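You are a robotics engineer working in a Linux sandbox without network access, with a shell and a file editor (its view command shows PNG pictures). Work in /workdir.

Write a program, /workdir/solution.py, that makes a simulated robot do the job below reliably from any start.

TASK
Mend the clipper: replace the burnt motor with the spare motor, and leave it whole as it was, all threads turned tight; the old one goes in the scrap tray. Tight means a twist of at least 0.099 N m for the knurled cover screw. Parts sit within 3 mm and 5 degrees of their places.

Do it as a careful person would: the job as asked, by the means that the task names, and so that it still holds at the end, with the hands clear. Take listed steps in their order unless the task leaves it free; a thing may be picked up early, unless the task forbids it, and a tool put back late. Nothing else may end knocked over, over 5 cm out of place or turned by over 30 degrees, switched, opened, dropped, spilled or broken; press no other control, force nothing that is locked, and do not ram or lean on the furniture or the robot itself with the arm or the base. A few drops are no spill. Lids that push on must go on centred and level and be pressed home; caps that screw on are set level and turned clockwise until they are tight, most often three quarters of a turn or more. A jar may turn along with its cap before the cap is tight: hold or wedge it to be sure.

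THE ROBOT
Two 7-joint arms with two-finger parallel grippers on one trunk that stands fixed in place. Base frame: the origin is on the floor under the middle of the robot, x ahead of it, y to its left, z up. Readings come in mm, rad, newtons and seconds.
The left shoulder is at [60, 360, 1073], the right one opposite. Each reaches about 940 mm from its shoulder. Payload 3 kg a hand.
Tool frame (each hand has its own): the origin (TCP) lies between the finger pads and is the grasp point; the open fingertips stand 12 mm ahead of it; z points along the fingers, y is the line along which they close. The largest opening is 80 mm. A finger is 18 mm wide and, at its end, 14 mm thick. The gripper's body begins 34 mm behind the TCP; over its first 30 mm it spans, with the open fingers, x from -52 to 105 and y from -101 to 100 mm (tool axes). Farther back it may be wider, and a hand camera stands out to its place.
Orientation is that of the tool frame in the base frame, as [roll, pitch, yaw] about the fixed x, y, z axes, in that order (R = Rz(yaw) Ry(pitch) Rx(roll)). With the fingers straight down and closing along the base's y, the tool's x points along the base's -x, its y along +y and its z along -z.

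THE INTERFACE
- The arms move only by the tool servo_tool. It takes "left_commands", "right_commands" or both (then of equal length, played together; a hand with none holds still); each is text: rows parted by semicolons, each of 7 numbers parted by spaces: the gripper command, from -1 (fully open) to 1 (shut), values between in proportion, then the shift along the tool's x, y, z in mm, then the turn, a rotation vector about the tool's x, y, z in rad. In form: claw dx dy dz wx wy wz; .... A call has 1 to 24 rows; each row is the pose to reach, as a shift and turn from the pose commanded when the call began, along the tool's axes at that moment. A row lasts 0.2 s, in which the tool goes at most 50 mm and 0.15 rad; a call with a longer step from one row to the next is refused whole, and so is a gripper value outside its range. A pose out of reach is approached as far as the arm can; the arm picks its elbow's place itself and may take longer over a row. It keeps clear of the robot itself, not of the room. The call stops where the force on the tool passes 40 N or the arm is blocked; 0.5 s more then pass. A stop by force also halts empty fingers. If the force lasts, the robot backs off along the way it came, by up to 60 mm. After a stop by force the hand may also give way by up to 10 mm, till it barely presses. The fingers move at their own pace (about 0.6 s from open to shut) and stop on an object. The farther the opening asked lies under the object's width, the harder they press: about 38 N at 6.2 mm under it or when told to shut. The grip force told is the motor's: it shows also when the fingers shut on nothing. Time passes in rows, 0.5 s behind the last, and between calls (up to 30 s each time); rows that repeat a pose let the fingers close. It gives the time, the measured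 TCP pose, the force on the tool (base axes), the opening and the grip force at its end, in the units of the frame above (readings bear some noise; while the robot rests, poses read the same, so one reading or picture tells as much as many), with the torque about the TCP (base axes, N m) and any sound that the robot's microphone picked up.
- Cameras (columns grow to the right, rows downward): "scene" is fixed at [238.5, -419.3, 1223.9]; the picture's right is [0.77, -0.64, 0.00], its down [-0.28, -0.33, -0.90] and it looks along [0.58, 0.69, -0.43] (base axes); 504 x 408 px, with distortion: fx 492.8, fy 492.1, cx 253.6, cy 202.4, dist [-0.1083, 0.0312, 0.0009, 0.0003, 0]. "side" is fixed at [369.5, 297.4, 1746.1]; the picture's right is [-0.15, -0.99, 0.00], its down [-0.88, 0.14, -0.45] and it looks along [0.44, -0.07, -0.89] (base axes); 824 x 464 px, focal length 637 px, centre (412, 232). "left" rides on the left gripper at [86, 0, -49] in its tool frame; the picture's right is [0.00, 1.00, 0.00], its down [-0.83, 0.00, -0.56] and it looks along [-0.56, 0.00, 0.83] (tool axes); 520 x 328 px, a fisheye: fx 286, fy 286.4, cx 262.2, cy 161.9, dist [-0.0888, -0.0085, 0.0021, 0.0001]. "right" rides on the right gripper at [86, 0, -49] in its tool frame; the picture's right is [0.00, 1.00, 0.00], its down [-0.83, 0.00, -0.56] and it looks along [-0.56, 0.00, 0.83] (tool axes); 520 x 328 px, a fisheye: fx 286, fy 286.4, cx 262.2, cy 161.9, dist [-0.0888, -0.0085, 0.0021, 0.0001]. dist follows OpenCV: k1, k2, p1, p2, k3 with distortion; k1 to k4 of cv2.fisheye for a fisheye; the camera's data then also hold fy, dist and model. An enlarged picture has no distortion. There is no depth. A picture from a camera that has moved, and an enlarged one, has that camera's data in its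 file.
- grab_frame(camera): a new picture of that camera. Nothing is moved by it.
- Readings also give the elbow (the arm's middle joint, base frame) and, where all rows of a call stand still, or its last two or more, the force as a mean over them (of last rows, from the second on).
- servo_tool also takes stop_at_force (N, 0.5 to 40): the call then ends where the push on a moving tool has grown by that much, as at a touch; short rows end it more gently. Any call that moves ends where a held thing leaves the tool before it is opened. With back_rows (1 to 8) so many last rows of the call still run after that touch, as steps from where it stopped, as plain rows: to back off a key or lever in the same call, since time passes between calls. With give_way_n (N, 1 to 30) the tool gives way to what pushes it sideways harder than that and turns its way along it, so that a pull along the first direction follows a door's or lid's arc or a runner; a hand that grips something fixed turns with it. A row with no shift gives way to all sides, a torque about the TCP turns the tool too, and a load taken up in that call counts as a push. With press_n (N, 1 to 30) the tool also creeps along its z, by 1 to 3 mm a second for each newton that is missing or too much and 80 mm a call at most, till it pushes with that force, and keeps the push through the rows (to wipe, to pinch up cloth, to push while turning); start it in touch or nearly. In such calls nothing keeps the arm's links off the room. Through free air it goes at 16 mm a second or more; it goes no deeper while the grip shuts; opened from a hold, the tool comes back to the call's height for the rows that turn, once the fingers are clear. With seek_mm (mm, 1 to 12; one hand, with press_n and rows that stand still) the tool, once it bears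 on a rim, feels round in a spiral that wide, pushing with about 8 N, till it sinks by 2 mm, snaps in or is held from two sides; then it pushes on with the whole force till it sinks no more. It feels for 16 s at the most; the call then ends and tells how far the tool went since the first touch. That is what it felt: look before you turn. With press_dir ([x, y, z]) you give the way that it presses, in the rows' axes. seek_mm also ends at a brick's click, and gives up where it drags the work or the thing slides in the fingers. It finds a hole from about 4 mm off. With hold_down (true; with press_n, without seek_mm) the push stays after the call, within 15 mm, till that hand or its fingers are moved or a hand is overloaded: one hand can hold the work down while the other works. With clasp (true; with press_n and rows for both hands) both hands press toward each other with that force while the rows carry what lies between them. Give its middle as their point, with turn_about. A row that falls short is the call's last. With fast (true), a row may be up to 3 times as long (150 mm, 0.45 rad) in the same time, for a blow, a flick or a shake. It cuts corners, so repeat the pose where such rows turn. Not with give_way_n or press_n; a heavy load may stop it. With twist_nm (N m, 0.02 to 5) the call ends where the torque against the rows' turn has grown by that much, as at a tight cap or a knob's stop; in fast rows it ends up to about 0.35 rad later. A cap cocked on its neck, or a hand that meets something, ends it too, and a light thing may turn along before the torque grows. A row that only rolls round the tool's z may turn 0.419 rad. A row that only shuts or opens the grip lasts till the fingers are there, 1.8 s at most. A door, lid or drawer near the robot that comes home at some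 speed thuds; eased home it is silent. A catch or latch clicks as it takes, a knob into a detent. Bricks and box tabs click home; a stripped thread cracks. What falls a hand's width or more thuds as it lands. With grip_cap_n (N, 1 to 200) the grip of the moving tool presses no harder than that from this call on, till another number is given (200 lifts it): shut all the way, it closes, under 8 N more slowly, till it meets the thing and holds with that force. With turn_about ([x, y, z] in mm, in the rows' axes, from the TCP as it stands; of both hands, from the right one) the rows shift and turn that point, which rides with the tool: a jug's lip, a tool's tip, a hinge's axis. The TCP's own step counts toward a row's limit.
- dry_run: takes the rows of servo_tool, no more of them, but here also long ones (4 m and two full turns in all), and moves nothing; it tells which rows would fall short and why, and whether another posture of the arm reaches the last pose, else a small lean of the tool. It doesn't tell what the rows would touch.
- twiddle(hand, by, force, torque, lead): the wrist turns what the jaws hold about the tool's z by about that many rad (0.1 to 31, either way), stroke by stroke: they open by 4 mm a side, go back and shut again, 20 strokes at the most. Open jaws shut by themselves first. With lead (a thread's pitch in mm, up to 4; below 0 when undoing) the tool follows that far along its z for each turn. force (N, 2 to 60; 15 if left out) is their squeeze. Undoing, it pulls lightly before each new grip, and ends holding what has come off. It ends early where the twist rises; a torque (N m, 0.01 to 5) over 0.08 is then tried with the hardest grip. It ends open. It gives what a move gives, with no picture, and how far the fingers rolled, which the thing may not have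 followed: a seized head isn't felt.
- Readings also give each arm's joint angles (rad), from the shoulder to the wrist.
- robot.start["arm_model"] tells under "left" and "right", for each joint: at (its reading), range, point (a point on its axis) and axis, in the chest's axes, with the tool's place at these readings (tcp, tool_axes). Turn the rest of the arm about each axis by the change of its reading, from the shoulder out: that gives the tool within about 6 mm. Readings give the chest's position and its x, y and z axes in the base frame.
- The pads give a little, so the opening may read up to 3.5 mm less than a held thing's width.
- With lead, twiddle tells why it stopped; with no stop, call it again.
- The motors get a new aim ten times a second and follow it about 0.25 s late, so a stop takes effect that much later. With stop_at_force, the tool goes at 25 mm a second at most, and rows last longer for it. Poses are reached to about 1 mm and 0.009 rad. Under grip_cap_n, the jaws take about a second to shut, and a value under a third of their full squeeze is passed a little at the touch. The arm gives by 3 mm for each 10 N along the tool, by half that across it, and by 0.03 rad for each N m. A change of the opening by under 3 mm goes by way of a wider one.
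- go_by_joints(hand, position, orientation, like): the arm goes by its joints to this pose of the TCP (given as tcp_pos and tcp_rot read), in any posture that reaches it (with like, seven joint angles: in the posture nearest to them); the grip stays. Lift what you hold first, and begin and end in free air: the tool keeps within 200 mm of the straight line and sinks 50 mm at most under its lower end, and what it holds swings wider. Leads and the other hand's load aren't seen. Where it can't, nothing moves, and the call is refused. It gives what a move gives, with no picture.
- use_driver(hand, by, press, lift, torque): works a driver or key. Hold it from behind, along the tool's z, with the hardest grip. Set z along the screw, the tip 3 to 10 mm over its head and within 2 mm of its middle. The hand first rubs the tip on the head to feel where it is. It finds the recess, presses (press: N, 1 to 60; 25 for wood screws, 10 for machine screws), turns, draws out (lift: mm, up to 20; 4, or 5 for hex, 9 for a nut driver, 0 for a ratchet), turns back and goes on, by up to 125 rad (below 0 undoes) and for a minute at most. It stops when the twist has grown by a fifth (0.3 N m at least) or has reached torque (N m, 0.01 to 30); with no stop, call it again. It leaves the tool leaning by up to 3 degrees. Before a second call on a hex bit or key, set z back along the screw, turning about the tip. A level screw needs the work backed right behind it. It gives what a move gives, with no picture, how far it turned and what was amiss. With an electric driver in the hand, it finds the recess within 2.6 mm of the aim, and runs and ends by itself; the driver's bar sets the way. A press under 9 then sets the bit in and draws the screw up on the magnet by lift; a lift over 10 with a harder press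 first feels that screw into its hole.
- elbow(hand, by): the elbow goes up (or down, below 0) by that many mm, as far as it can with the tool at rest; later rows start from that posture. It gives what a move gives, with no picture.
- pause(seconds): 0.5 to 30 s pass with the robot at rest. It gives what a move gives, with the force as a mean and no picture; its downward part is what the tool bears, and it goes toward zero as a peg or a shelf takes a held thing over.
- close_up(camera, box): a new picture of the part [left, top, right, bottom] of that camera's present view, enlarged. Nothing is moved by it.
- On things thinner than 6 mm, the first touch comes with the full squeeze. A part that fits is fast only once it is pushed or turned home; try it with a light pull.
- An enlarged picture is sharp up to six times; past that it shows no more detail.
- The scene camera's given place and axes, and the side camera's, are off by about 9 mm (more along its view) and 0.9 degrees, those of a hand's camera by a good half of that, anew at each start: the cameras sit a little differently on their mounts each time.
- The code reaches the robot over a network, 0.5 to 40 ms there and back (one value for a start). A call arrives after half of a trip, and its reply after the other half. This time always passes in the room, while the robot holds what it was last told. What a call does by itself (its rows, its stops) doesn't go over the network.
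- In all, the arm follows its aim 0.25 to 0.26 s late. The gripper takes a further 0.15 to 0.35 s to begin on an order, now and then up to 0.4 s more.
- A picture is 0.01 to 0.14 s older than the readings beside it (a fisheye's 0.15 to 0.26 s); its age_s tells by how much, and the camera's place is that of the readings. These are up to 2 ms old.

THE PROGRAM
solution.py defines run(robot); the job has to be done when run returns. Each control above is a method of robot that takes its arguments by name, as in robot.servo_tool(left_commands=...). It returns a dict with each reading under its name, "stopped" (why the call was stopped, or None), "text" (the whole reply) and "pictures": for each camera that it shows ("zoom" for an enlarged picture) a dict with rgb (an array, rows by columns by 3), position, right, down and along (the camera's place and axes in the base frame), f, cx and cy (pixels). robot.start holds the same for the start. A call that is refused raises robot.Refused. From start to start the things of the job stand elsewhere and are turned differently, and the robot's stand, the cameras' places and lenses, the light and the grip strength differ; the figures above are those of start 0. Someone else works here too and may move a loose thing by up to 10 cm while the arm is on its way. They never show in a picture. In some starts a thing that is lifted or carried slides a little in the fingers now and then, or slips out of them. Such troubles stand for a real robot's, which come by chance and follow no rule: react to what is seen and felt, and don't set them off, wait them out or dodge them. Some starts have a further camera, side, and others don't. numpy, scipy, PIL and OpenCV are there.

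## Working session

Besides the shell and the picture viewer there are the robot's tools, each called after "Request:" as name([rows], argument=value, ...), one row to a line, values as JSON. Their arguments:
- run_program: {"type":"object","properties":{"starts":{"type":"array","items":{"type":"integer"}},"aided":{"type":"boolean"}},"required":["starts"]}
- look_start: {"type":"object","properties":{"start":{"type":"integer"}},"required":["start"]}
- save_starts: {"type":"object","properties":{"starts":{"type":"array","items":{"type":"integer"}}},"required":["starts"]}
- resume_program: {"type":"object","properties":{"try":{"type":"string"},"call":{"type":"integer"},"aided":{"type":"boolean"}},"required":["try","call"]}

Start 0 reads:
time_s: 0.0
left_tcp_pos: [503.8, 284.8, 1061.6]
left_tcp_rot: [3.142, 0.0, 3.141]
left_ft_force: [-0.4, -0.8, 0.3]
left_moment: [0.02, -0.05, 0.04]
left_gripper_width: 80.2
left_gripper_force: 0.2
left_joint angles: [0.061, -0.281, 0.101, 2.403, 0.033, 1.019, 0.141]
left_elbow: [51.7, 352.1, 1398.7]
right_tcp_pos: [522.8, -114.2, 1068.6]
right_tcp_rot: [-3.141, 0.0, 3.141]
right_ft_force: [-0.1, 1.0, 0.0]
right_moment: [-0.03, 0.02, -0.03]
right_gripper_width: 80.0
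right_gripper_force: 0.1
right_joint angles: [0.389, -0.066, 0.098, 2.154, 0.007, 1.054, 0.483]
right_elbow: [114.6, -326.7, 1396.1]
chest position: [0.0, 0.0, 1073.0]
chest axes: [[1.0, -0.0002, 0.0], [0.0002, 1.0, 0.0], [0.0, 0.0, 1.0]]
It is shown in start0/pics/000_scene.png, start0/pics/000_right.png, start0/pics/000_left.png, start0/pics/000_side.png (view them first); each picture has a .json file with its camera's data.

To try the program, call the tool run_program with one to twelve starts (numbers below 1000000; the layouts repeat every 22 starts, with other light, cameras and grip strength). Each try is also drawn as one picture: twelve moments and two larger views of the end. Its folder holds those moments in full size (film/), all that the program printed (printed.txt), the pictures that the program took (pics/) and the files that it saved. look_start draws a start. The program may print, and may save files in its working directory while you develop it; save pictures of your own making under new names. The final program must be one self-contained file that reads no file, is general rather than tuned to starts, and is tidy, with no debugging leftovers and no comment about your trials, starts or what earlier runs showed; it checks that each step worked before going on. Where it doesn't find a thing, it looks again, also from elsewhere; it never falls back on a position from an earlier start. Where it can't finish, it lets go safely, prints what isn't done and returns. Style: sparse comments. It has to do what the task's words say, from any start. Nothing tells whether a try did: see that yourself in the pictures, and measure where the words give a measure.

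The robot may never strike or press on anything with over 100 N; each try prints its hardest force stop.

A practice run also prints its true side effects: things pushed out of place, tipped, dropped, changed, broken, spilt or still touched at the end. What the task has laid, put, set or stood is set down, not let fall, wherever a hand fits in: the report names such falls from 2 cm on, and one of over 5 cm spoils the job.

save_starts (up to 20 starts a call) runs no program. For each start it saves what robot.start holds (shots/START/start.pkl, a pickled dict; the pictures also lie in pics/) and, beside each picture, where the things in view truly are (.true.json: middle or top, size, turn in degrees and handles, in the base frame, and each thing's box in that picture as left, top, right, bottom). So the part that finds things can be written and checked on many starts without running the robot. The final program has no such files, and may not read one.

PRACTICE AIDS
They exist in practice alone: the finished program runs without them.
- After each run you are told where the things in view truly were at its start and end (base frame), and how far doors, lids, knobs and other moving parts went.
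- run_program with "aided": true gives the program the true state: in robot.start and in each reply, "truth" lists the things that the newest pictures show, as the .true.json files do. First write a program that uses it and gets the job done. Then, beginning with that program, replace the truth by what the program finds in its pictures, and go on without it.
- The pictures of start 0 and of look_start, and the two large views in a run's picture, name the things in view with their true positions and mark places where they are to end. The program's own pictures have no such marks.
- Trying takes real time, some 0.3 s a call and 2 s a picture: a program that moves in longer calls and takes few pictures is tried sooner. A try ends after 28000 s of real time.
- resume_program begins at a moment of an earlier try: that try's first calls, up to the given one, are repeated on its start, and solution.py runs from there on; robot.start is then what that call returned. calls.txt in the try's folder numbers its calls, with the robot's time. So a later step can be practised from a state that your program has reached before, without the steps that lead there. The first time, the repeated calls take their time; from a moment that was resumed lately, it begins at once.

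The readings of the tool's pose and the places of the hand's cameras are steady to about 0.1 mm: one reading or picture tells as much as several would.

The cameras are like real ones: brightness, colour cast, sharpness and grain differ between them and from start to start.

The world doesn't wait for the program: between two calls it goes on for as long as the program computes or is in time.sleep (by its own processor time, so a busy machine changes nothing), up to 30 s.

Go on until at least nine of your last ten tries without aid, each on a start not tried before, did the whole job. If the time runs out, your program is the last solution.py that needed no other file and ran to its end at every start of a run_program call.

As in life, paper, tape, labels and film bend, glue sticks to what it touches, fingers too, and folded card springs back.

```bash
cd /workdir; ls -laR . | head -50; cat start0/pics/*.json; nproc; free -g; python3 --version; python3 -c "import cv2, numpy, scipy; print(cv2.__version__, numpy.__version__, scipy.__version__)"
```

```text
.:
total 16
drwxr-xr-x  4 agent agent 4096 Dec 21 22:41 .
drwxr-xr-x 22 root  root  4096 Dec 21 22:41 ..
drwxr-xr-x  2 agent agent 4096 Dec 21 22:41 pics
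drwxr-xr-x  3 agent agent 4096 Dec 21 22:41 start0

./pics:
total 8
drwxr-xr-x 2 agent agent 4096 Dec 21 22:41 .
drwxr-xr-x 4 agent agent 4096 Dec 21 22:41 ..

./start0:
total 12
drwxr-xr-x 3 agent agent 4096 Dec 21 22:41 .
drwxr-xr-x 4 agent agent 4096 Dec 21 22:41 ..
drwxr-xr-x 2 agent agent 4096 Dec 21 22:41 pics

./start0/pics:
total 1132
drwxr-xr-x 2 agent agent   4096 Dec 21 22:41 .
drwxr-xr-x 3 agent agent   4096 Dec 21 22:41 ..
-rw-r--r-- 1 agent agent    270 Jan  1  1970 000_left.json
-rw-r--r-- 1 agent agent 205730 Jan  1  1970 000_left.png
-rw-r--r-- 1 agent agent    273 Jan  1  1970 000_right.json
-rw-r--r-- 1 agent agent 194772 Jan  1  1970 000_right.png
-rw-r--r-- 1 agent agent    275 Jan  1  1970 000_scene.json
-rw-r--r-- 1 agent agent 254135 Jan  1  1970 000_scene.png
-rw-r--r-- 1 agent agent    196 Jan  1  1970 000_side.json
-rw-r--r-- 1 agent agent 468717 Jan  1  1970 000_side.png
{"position": [418.0, 283.5, 1112.2], "right": [-0.0004, 1.0, 0.0001], "down": [0.8273, 0.0003, 0.5617], "along": [0.5617, 0.0003, -0.8273], "f": 286.0, "cx": 262.2, "cy": 161.9, "fy": 286.4, "dist": [-0.0888, -0.0085, 0.0021, 0.0001], "model": "fisheye", "age_s": 0.165}{"position": [436.2, -115.2, 1117.2], "right": [-0.0002, 1.0, -0.0003], "down": [0.8269, 0.0002, 0.5625], "along": [0.5625, -0.0001, -0.8269], "f": 286.0, "cx": 262.2, "cy": 161.9, "fy": 286.4, "dist": [-0.0888, -0.0085, 0.0021, 0.0001], "model": "fisheye", "age_s": 0.195}{"position": [238.5, -419.3, 1223.9], "right": [0.7657, -0.6432, 0.0], "down": [-0.2795, -0.3328, -0.9006], "along": [0.5793, 0.6896, -0.4346], "f": 492.8, "cx": 253.6, "cy": 202.4, "fy": 492.1, "dist": [-0.1083, 0.0312, 0.0009, 0.0003, 0], "model": "radial", "age_s": 0.086}{"position": [369.5, 297.4, 1746.1], "right": [-0.1532, -0.9882, 0.0],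 "down": [-0.8832, 0.137, -0.4485], "along": [0.4432, -0.0687, -0.8938], "f": 637.4, "cx": 412.0, "cy": 232.0, "age_s": 0.077}2
               total        used        free      shared  buff/cache   available
Mem:               3           0           3           0           0           3
Swap:              0           0           0
Python 3.13.15
4.12.0 2.3.5 1.16.1
```

View /workdir/start0/pics/000_scene.png

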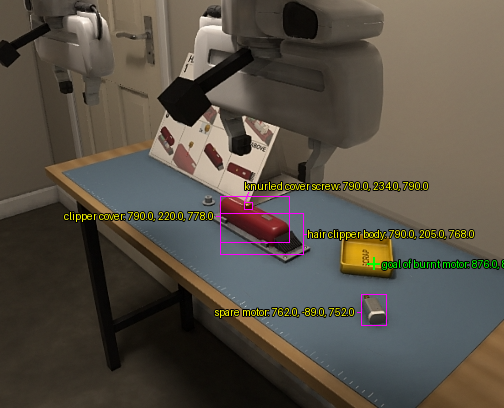

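View /workdir/start0/pics/000_side.png

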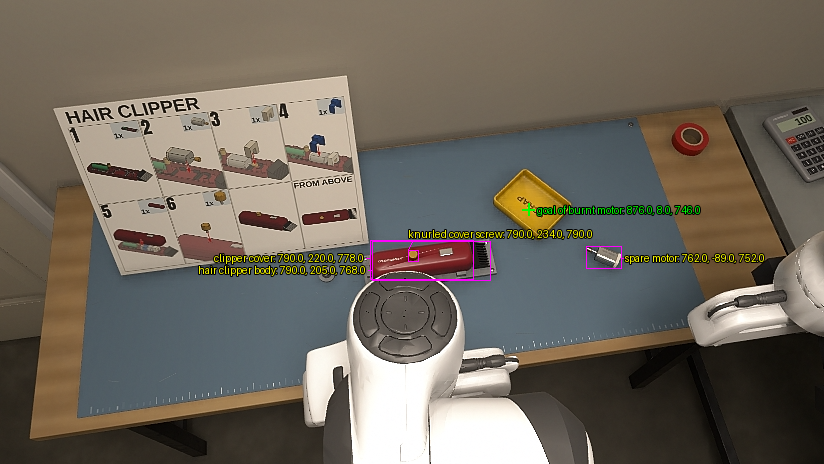

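View /workdir/start0/pics/000_right.png

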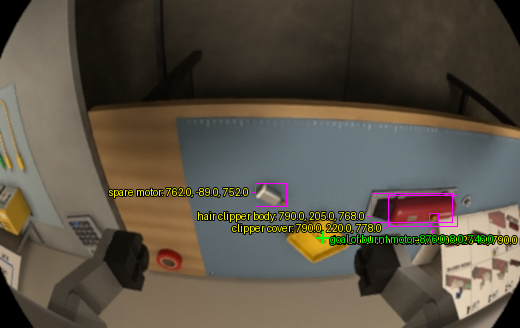

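View /workdir/start0/pics/000_left.png

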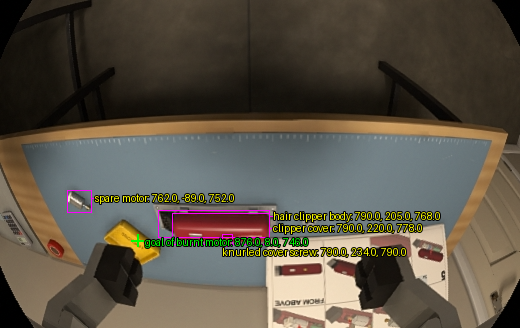

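Request:
save_starts(starts=[0,1,2,3,4,5,6,7,8,9,10,11,12,13,14,15,16,17,18,19])

```text
shots/0: start.pkl, pics/000_scene.true.json, pics/000_right.true.json, pics/000_left.true.json, pics/000_side.true.json
shots/1: start.pkl, pics/000_scene.true.json, pics/000_right.true.json, pics/000_left.true.json, pics/000_side.true.json
shots/2: start.pkl, pics/000_scene.true.json, pics/000_right.true.json, pics/000_left.true.json, pics/000_side.true.json
shots/3: start.pkl, pics/000_scene.true.json, pics/000_right.true.json, pics/000_left.true.json, pics/000_side.true.json
shots/4: start.pkl, pics/000_scene.true.json, pics/000_right.true.json, pics/000_left.true.json, pics/000_side.true.json
shots/5: start.pkl, pics/000_scene.true.json, pics/000_right.true.json, pics/000_left.true.json, pics/000_side.true.json
shots/6: start.pkl, pics/000_scene.true.json, pics/000_right.true.json, pics/000_left.true.json, pics/000_side.true.json
shots/7: start.pkl, pics/000_scene.true.json, pics/000_right.true.json, pics/000_left.true.json, pics/000_side.true.json
shots/8: start.pkl, pics/000_scene.true.json, pics/000_right.true.json, pics/000_left.true.json, pics/000_side.true.json
shots/9: start.pkl, pics/000_scene.true.json, pics/000_right.true.json, pics/000_left.true.json, pics/000_side.true.json
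shots/10: start.pkl, pics/000_scene.true.json, pics/000_right.true.json, pics/000_left.true.json, pics/000_side.true.json
shots/11: start.pkl, pics/000_scene.true.json, pics/000_right.true.json, pics/000_left.true.json, pics/000_side.true.json
shots/12: start.pkl, pics/000_scene.true.json, pics/000_right.true.json, pics/000_left.true.json, pics/000_side.true.json
shots/13: start.pkl, pics/000_scene.true.json, pics/000_right.true.json, pics/000_left.true.json, pics/000_side.true.json
shots/14: start.pkl, pics/000_scene.true.json, pics/000_right.true.json, pics/000_left.true.json, pics/000_side.true.json
shots/15: start.pkl, pics/000_scene.true.json, pics/000_right.true.json, pics/000_left.true.json, pics/000_side.true.json
shots/16: start.pkl, pics/000_scene.true.json, pics/000_right.true.json, pics/000_left.true.json, pics/000_side.true.json
shots/17: start.pkl, pics/000_scene.true.json, pics/000_right.true.json, pics/000_left.true.json, pics/000_side.true.json
shots/18: start.pkl, pics/000_scene.true.json, pics/000_right.true.json, pics/000_left.true.json, pics/000_side.true.json
shots/19: start.pkl, pics/000_scene.true.json, pics/000_right.true.json, pics/000_left.true.json, pics/000_side.true.json
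```

```bash
cd /workdir; cat > solution.py <<'EOF'
def run(robot):
    print(robot.start.keys())
    print(robot.start['text'])
    print(robot.start.get('truth'))
    print(robot.start['arm_model'])
    for box in ([50,70,210,190],[200,70,360,190],[80,170,240,290],[220,160,380,280],[360,220,510,300],[570,230,640,280],[300,250,360,300], [480,160,580,240]):
        r = robot.close_up(camera='side', box=box)
        print(r['text'])
        print({k:(v.shape if hasattr(v,'shape') else v) for k,v in r['pictures']['zoom'].items()})
    r = robot.close_up(camera='scene', box=[195,180,320,270])
    r = robot.close_up(camera='scene', box=[350,280,400,335])
EOF
```

```text
(no output)
```

Request:
run_program(starts=[0], aided=true)

```text
start 0: the program ran to its end; ended at 0 s after 10 calls; force stops 0; side effects: none; picture: runs/002_start0/film.png
truly, at the start (base frame, mm): spare motor middle [762.0, -89.0, 752.0], turned 55.0 degrees; clipper cover middle [790.0, 220.0, 778.0], turned -90.0 degrees; knurled cover screw middle [790.0, 234.0, 790.0], turned -90.0 degrees; scrap tray top [876.0, 8.0, 746.0], turned 37.0 degrees; hair clipper body middle [790.0, 205.0, 768.0], turned -90.0 degrees
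truly, at the end (base frame, mm): spare motor middle [762.0, -89.0, 752.0], turned 55.0 degrees; clipper cover middle [790.0, 220.0, 778.0], turned -90.0 degrees; knurled cover screw middle [790.0, 234.0, 790.0], turned -90.0 degrees; scrap tray top [876.0, 8.0, 746.0], turned 37.0 degrees; hair clipper body middle [790.0, 205.0, 768.0], turned -90.0 degrees
204, 0.5237], [0.1414, 0.99, 0.0], [0.0001, 0.0, 1.0]], 'slides': [False, False, False, False, False, False, False], 'tcp': [503.8, 284.7, -11.5], 'tool_axes': [[-1.0, 0.0002, 0.0001], [0.0002, 1.0, 0.0], [-0.0001, 0.0, -1.0]]}, 'right': {'at': [0.38851, -0.06685, 0.09844, 2.15443, 0.00663, 1.05348, 0.48381], 'range': [[-2.86234, 2.86234], [-1.72788, 1.72788], [-2.86234, 2.86234], [0.10472, 3.03687], [-2.86234, 2.86234], [-0.57596, 3.12414], [-3.64774, 2.07694]], 'point': [[60.0, -360.0, 0.0], [60.0, -360.0, 0.0], [40.5, -368.0, 315.3], [113.2, -329.5, 320.8], [444.6, -154.9, 202.7], [444.6, -154.9, 202.7], [522.6, -114.1, 95.7]], 'axis': [[0.0, 0.0, 1.0], [-0.3788, 0.9255, 0.0], [-0.0618, -0.0253, 0.9978], [-0.4678, 0.8838, -0.0066], [0.7698, 0.4038, -0.4943], [-0.4649, 0.8854, -0.0007], [0.0007, -0.0005, -1.0]], 'slides': [False, False, False, False, False, False, False], 'tcp': [522.7, -114.1, -4.3], 'tool_axes': [[-1.0, 0.0003, -0.0007], [0.0003, 1.0, -0.0005], [0.0007, -0.0005, -1.0]]}}
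3.87 times; it has an f, cx and cy of its own
{'position': (3,), 'right': (3,), 'down': (3,), 'along': (3,), 'f': 2464.7, 'cx': 1502.4, 'cy': 626.4, 'age_s': 0.081, 'rgb': (464, 824, 3)}
3.87 times; it has an f, cx and cy of its own
{'position': (3,), 'right': (3,), 'down': (3,), 'along': (3,), 'f': 2464.7, 'cx': 922.4, 'cy': 626.4, 'age_s': 0.111, 'rgb': (464, 824, 3)}
3.87 times; it has an f, cx and cy of its own
{'position': (3,), 'right': (3,), 'down': (3,), 'along': (3,), 'f': 2464.7, 'cx': 1386.4, 'cy': 239.7, 'age_s': 0.094, 'rgb': (464, 824, 3)}
3.87 times; it has an f, cx and cy of its own
{'position': (3,), 'right': (3,), 'down': (3,), 'along': (3,), 'f': 2464.7, 'cx': 845.1, 'cy': 278.4, 'age_s': 0.068, 'rgb': (464, 824, 3)}
5.49 times; it has an f, cx and cy of its own
{'position': (3,), 'right': (3,), 'down': (3,), 'along': (3,), 'f': 3501.5, 'cx': 285.7, 'cy': 78.2, 'age_s': 0.108, 'rgb': (464, 824, 3)}
9.28 times; it has an f, cx and cy of its own
{'position': (3,), 'right': (3,), 'down': (3,), 'along': (3,), 'f': 5915.2, 'cx': -1379.0, 'cy': 18.6, 'age_s': 0.091, 'rgb': (464, 824, 3)}
9.28 times; it has an f, cx and cy of its own
{'position': (3,), 'right': (3,), 'down': (3,), 'along': (3,), 'f': 5915.2, 'cx': 1173.0, 'cy': -167.0, 'age_s': 0.121, 'rgb': (464, 824, 3)}
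5.80 times; it has an f, cx and cy of its own
{'position': (3,), 'right': (3,), 'down': (3,), 'along': (3,), 'f': 3697.0, 'cx': -272.4, 'cy': 417.6, 'age_s': 0.095, 'rgb': (464, 824, 3)}
```

```bash
cd /workdir; ls -R runs/002_start0; cat runs/002_start0/printed.txt | head -60; cat runs/002_start0/calls.txt; cat shots/0/pics/000_side.true.json
```

```text
runs/002_start0:
calls.txt
film
film.png
pics
printed.txt
solution.py

runs/002_start0/film:
00_0s.png
01_0s.png
02_0s.png
03_0s.png
04_0s.png
05_0s.png
06_0s.png
07_0s.png
08_0s.png
09_0s.png
10_0s.png
11_0s.png

runs/002_start0/pics:
000_left.json
000_left.png
000_right.json
000_right.png
000_scene.json
000_scene.png
000_side.json
000_side.png
001_zoom.json
001_zoom.png
002_zoom.json
002_zoom.png
003_zoom.json
003_zoom.png
004_zoom.json
004_zoom.png
005_zoom.json
005_zoom.png
006_zoom.json
006_zoom.png
007_zoom.json
007_zoom.png
008_zoom.json
008_zoom.png
009_zoom.json
009_zoom.png
010_zoom.json
010_zoom.png
dict_keys(['stopped', 'text', 'time_s', 'left_tcp_pos', 'left_tcp_rot', 'left_ft_force', 'left_moment', 'left_gripper_width', 'left_gripper_force', 'left_joint angles', 'left_elbow', 'right_tcp_pos', 'right_tcp_rot', 'right_ft_force', 'right_moment', 'right_gripper_width', 'right_gripper_force', 'right_joint angles', 'right_elbow', 'chest position', 'chest axes', 'truth', 'pictures', 'arm_model'])
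time_s: 0.0
left_tcp_pos: [503.8, 284.8, 1061.6]
left_tcp_rot: [3.142, 0.0, 3.141]
left_ft_force: [-0.4, -0.8, 0.3]
left_moment: [0.02, -0.05, 0.04]
left_gripper_width: 80.2
left_gripper_force: 0.2
left_joint angles: [0.061, -0.281, 0.101, 2.403, 0.033, 1.019, 0.141]
left_elbow: [51.7, 352.1, 1398.7]
right_tcp_pos: [522.8, -114.2, 1068.6]
right_tcp_rot: [-3.141, 0.0, 3.141]
right_ft_force: [-0.1, 1.0, 0.0]
right_moment: [-0.03, 0.02, -0.03]
right_gripper_width: 80.0
right_gripper_force: 0.1
right_joint angles: [0.389, -0.066, 0.098, 2.154, 0.007, 1.054, 0.483]
right_elbow: [114.6, -326.7, 1396.1]
chest position: [0.0, 0.0, 1073.0]
chest axes: [[1.0, -0.0002, 0.0], [0.0002, 1.0, 0.0], [0.0, 0.0, 1.0]]
[{'name': 'spare motor', 'centre': [762.0, -89.0, 752.0], 'size': [56.0, 27.0, 20.0], 'yaw': 55.0, 'tilt': 0, 'foot_top_z': [742.0, 762.0]}, {'name': 'clipper cover', 'centre': [790.0, 220.0, 778.0], 'size': [170.0, 46.0, 30.0], 'yaw': -90.0, 'tilt': 0, 'foot_top_z': [763.0, 792.0]}, {'name': 'knurled cover screw', 'centre': [790.0, 234.0, 790.0], 'size': [16.0, 16.0, 21.0], 'yaw': -90.0, 'tilt': 0, 'foot_top_z': [780.0, 801.0]}, {'name': 'scrap tray', 'top': [876.0, 8.0, 746.0], 'size': [100.0, 80.0], 'yaw': 37.0}, {'name': 'hair clipper body', 'centre': [790.0, 205.0, 768.0], 'size': [199.0, 46.0, 36.0], 'yaw': -90.0, 'tilt': 0, 'foot_top_z': [750.0, 786.0]}]
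{'left': {'at': [0.06144, -0.28187, 0.10193, 2.40262, 0.03316, 1.0198, 0.14172], 'range': [[-2.86234, 2.86234], [-1.72788, 1.72788], [-2.86234, 2.86234], [0.10472, 3.03687], [-2.86234, 2.86234], [-0.57596, 3.12414], [-3.64774, 2.07694]], 'point': [[60.0, 360.0, 0.0], [60.0, 360.0, 0.0], [-27.7, 365.4, 303.5], [50.4, 352.2, 326.4], [416.7, 297.1, 195.5], [416.7, 297.1, 195.5], [503.8, 284.7, 88.5]], 'axis': [[0.0, 0.0, -1.0], [0.0613, 0.9981, 0.0], [0.2776, -0.0171, -0.9605], [0.1585, 0.987, 0.0283], [-0.8434, 0.1204, 0.5237], [0.1414, 0.99, 0.0], [0.0001, 0.0, 1.0]], 'slides': [False, False, False, False, False, False, False], 'tcp': [503.8, 284.7, -11.5], 'tool_axes': [[-1.0, 0.0002, 0.0001], [0.0002, 1.0, 0.0], [-0.0001, 0.0, -1.0]]}, 'right': {'at': [0.38851, -0.06685, 0.09844, 2.15443, 0.00663, 1.05348, 0.48381], 'range': [[-2.86234, 2.86234], [-1.72788, 1.72788], [-2.86234, 2.86234], [0.10472, 3.03687], [-2.86234, 2.86234], [-0.57596, 3.12414], [-3.64774, 2.07694]], 'point': [[60.0, -360.0, 0.0], [60.0, -360.0, 0.0], [40.5, -368.0, 315.3], [113.2, -329.5, 320.8], [444.6, -154.9, 202.7], [444.6, -154.9, 202.7], [522.6, -114.1, 95.7]], 'axis': [[0.0, 0.0, 1.0], [-0.3788, 0.9255, 0.0], [-0.0618, -0.0253, 0.9978], [-0.4678, 0.8838, -0.0066], [0.7698, 0.4038, -0.4943], [-0.4649, 0.8854, -0.0007], [0.0007, -0.0005, -1.0]], 'slides': [False, False, False, False, False, False, False], 'tcp': [522.7, -114.1, -4.3], 'tool_axes': [[-1.0, 0.0003, -0.0007], [0.0003, 1.0, -0.0005], [0.0007, -0.0005, -1.0]]}}
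3.87 times; it has an f, cx and cy of its own
{'position': (3,), 'right': (3,), 'down': (3,), 'along': (3,), 'f': 2464.7, 'cx': 1502.4, 'cy': 626.4, 'age_s': 0.081, 'rgb': (464, 824, 3)}
3.87 times; it has an f, cx and cy of its own
{'position': (3,), 'right': (3,), 'down': (3,), 'along': (3,), 'f': 2464.7, 'cx': 922.4, 'cy': 626.4, 'age_s': 0.111, 'rgb': (464, 824, 3)}
3.87 times; it has an f, cx and cy of its own
{'position': (3,), 'right': (3,), 'down': (3,), 'along': (3,), 'f': 2464.7, 'cx': 1386.4, 'cy': 239.7, 'age_s': 0.094, 'rgb': (464, 824, 3)}
3.87 times; it has an f, cx and cy of its own
{'position': (3,), 'right': (3,), 'down': (3,), 'along': (3,), 'f': 2464.7, 'cx': 845.1, 'cy': 278.4, 'age_s': 0.068, 'rgb': (464, 824, 3)}
5.49 times; it has an f, cx and cy of its own
{'position': (3,), 'right': (3,), 'down': (3,), 'along': (3,), 'f': 3501.5, 'cx': 285.7, 'cy': 78.2, 'age_s': 0.108, 'rgb': (464, 824, 3)}
9.28 times; it has an f, cx and cy of its own
{'position': (3,), 'right': (3,), 'down': (3,), 'along': (3,), 'f': 5915.2, 'cx': -1379.0, 'cy': 18.6, 'age_s': 0.091, 'rgb': (464, 824, 3)}
9.28 times; it has an f, cx and cy of its own
{'position': (3,), 'right': (3,), 'down': (3,), 'along': (3,), 'f': 5915.2, 'cx': 1173.0, 'cy': -167.0, 'age_s': 0.121, 'rgb': (464, 824, 3)}
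5.80 times; it has an f, cx and cy of its own
{'position': (3,), 'right': (3,), 'down': (3,), 'along': (3,), 'f': 3697.0, 'cx': -272.4, 'cy': 417.6, 'age_s': 0.095, 'rgb': (464, 824, 3)}
1 0.1 s close_up
2 0.1 s close_up
3 0.1 s close_up
4 0.2 s close_up
5 0.2 s close_up
6 0.3 s close_up
7 0.3 s close_up
8 0.3 s close_up
9 0.4 s close_up
10 0.4 s close_up
{"time_s": 0.0, "things": [{"name": "spare motor", "centre": [762.0, -89.0, 752.0], "size": [56.0, 27.0, 20.0], "yaw": 55.0, "tilt": 0, "foot_top_z": [742.0, 762.0], "box": [586, 246, 621, 268]}, {"name": "clipper cover", "centre": [790.0, 220.0, 778.0], "size": [170.0, 46.0, 30.0], "yaw": -90.0, "tilt": 0, "foot_top_z": [763.0, 792.0], "box": [370, 240, 473, 279]}, {"name": "knurled cover screw", "centre": [790.0, 234.0, 790.0], "size": [16.0, 16.0, 21.0], "yaw": -90.0, "tilt": 0, "foot_top_z": [780.0, 801.0], "box": [408, 250, 418, 261]}, {"name": "scrap tray", "top": [876.0, 8.0, 746.0], "size": [100.0, 80.0], "yaw": 37.0}, {"name": "hair clipper body", "centre": [790.0, 205.0, 768.0], "size": [199.0, 46.0, 36.0], "yaw": -90.0, "tilt": 0, "foot_top_z": [750.0, 786.0], "box": [372, 241, 490, 280]}]}
```

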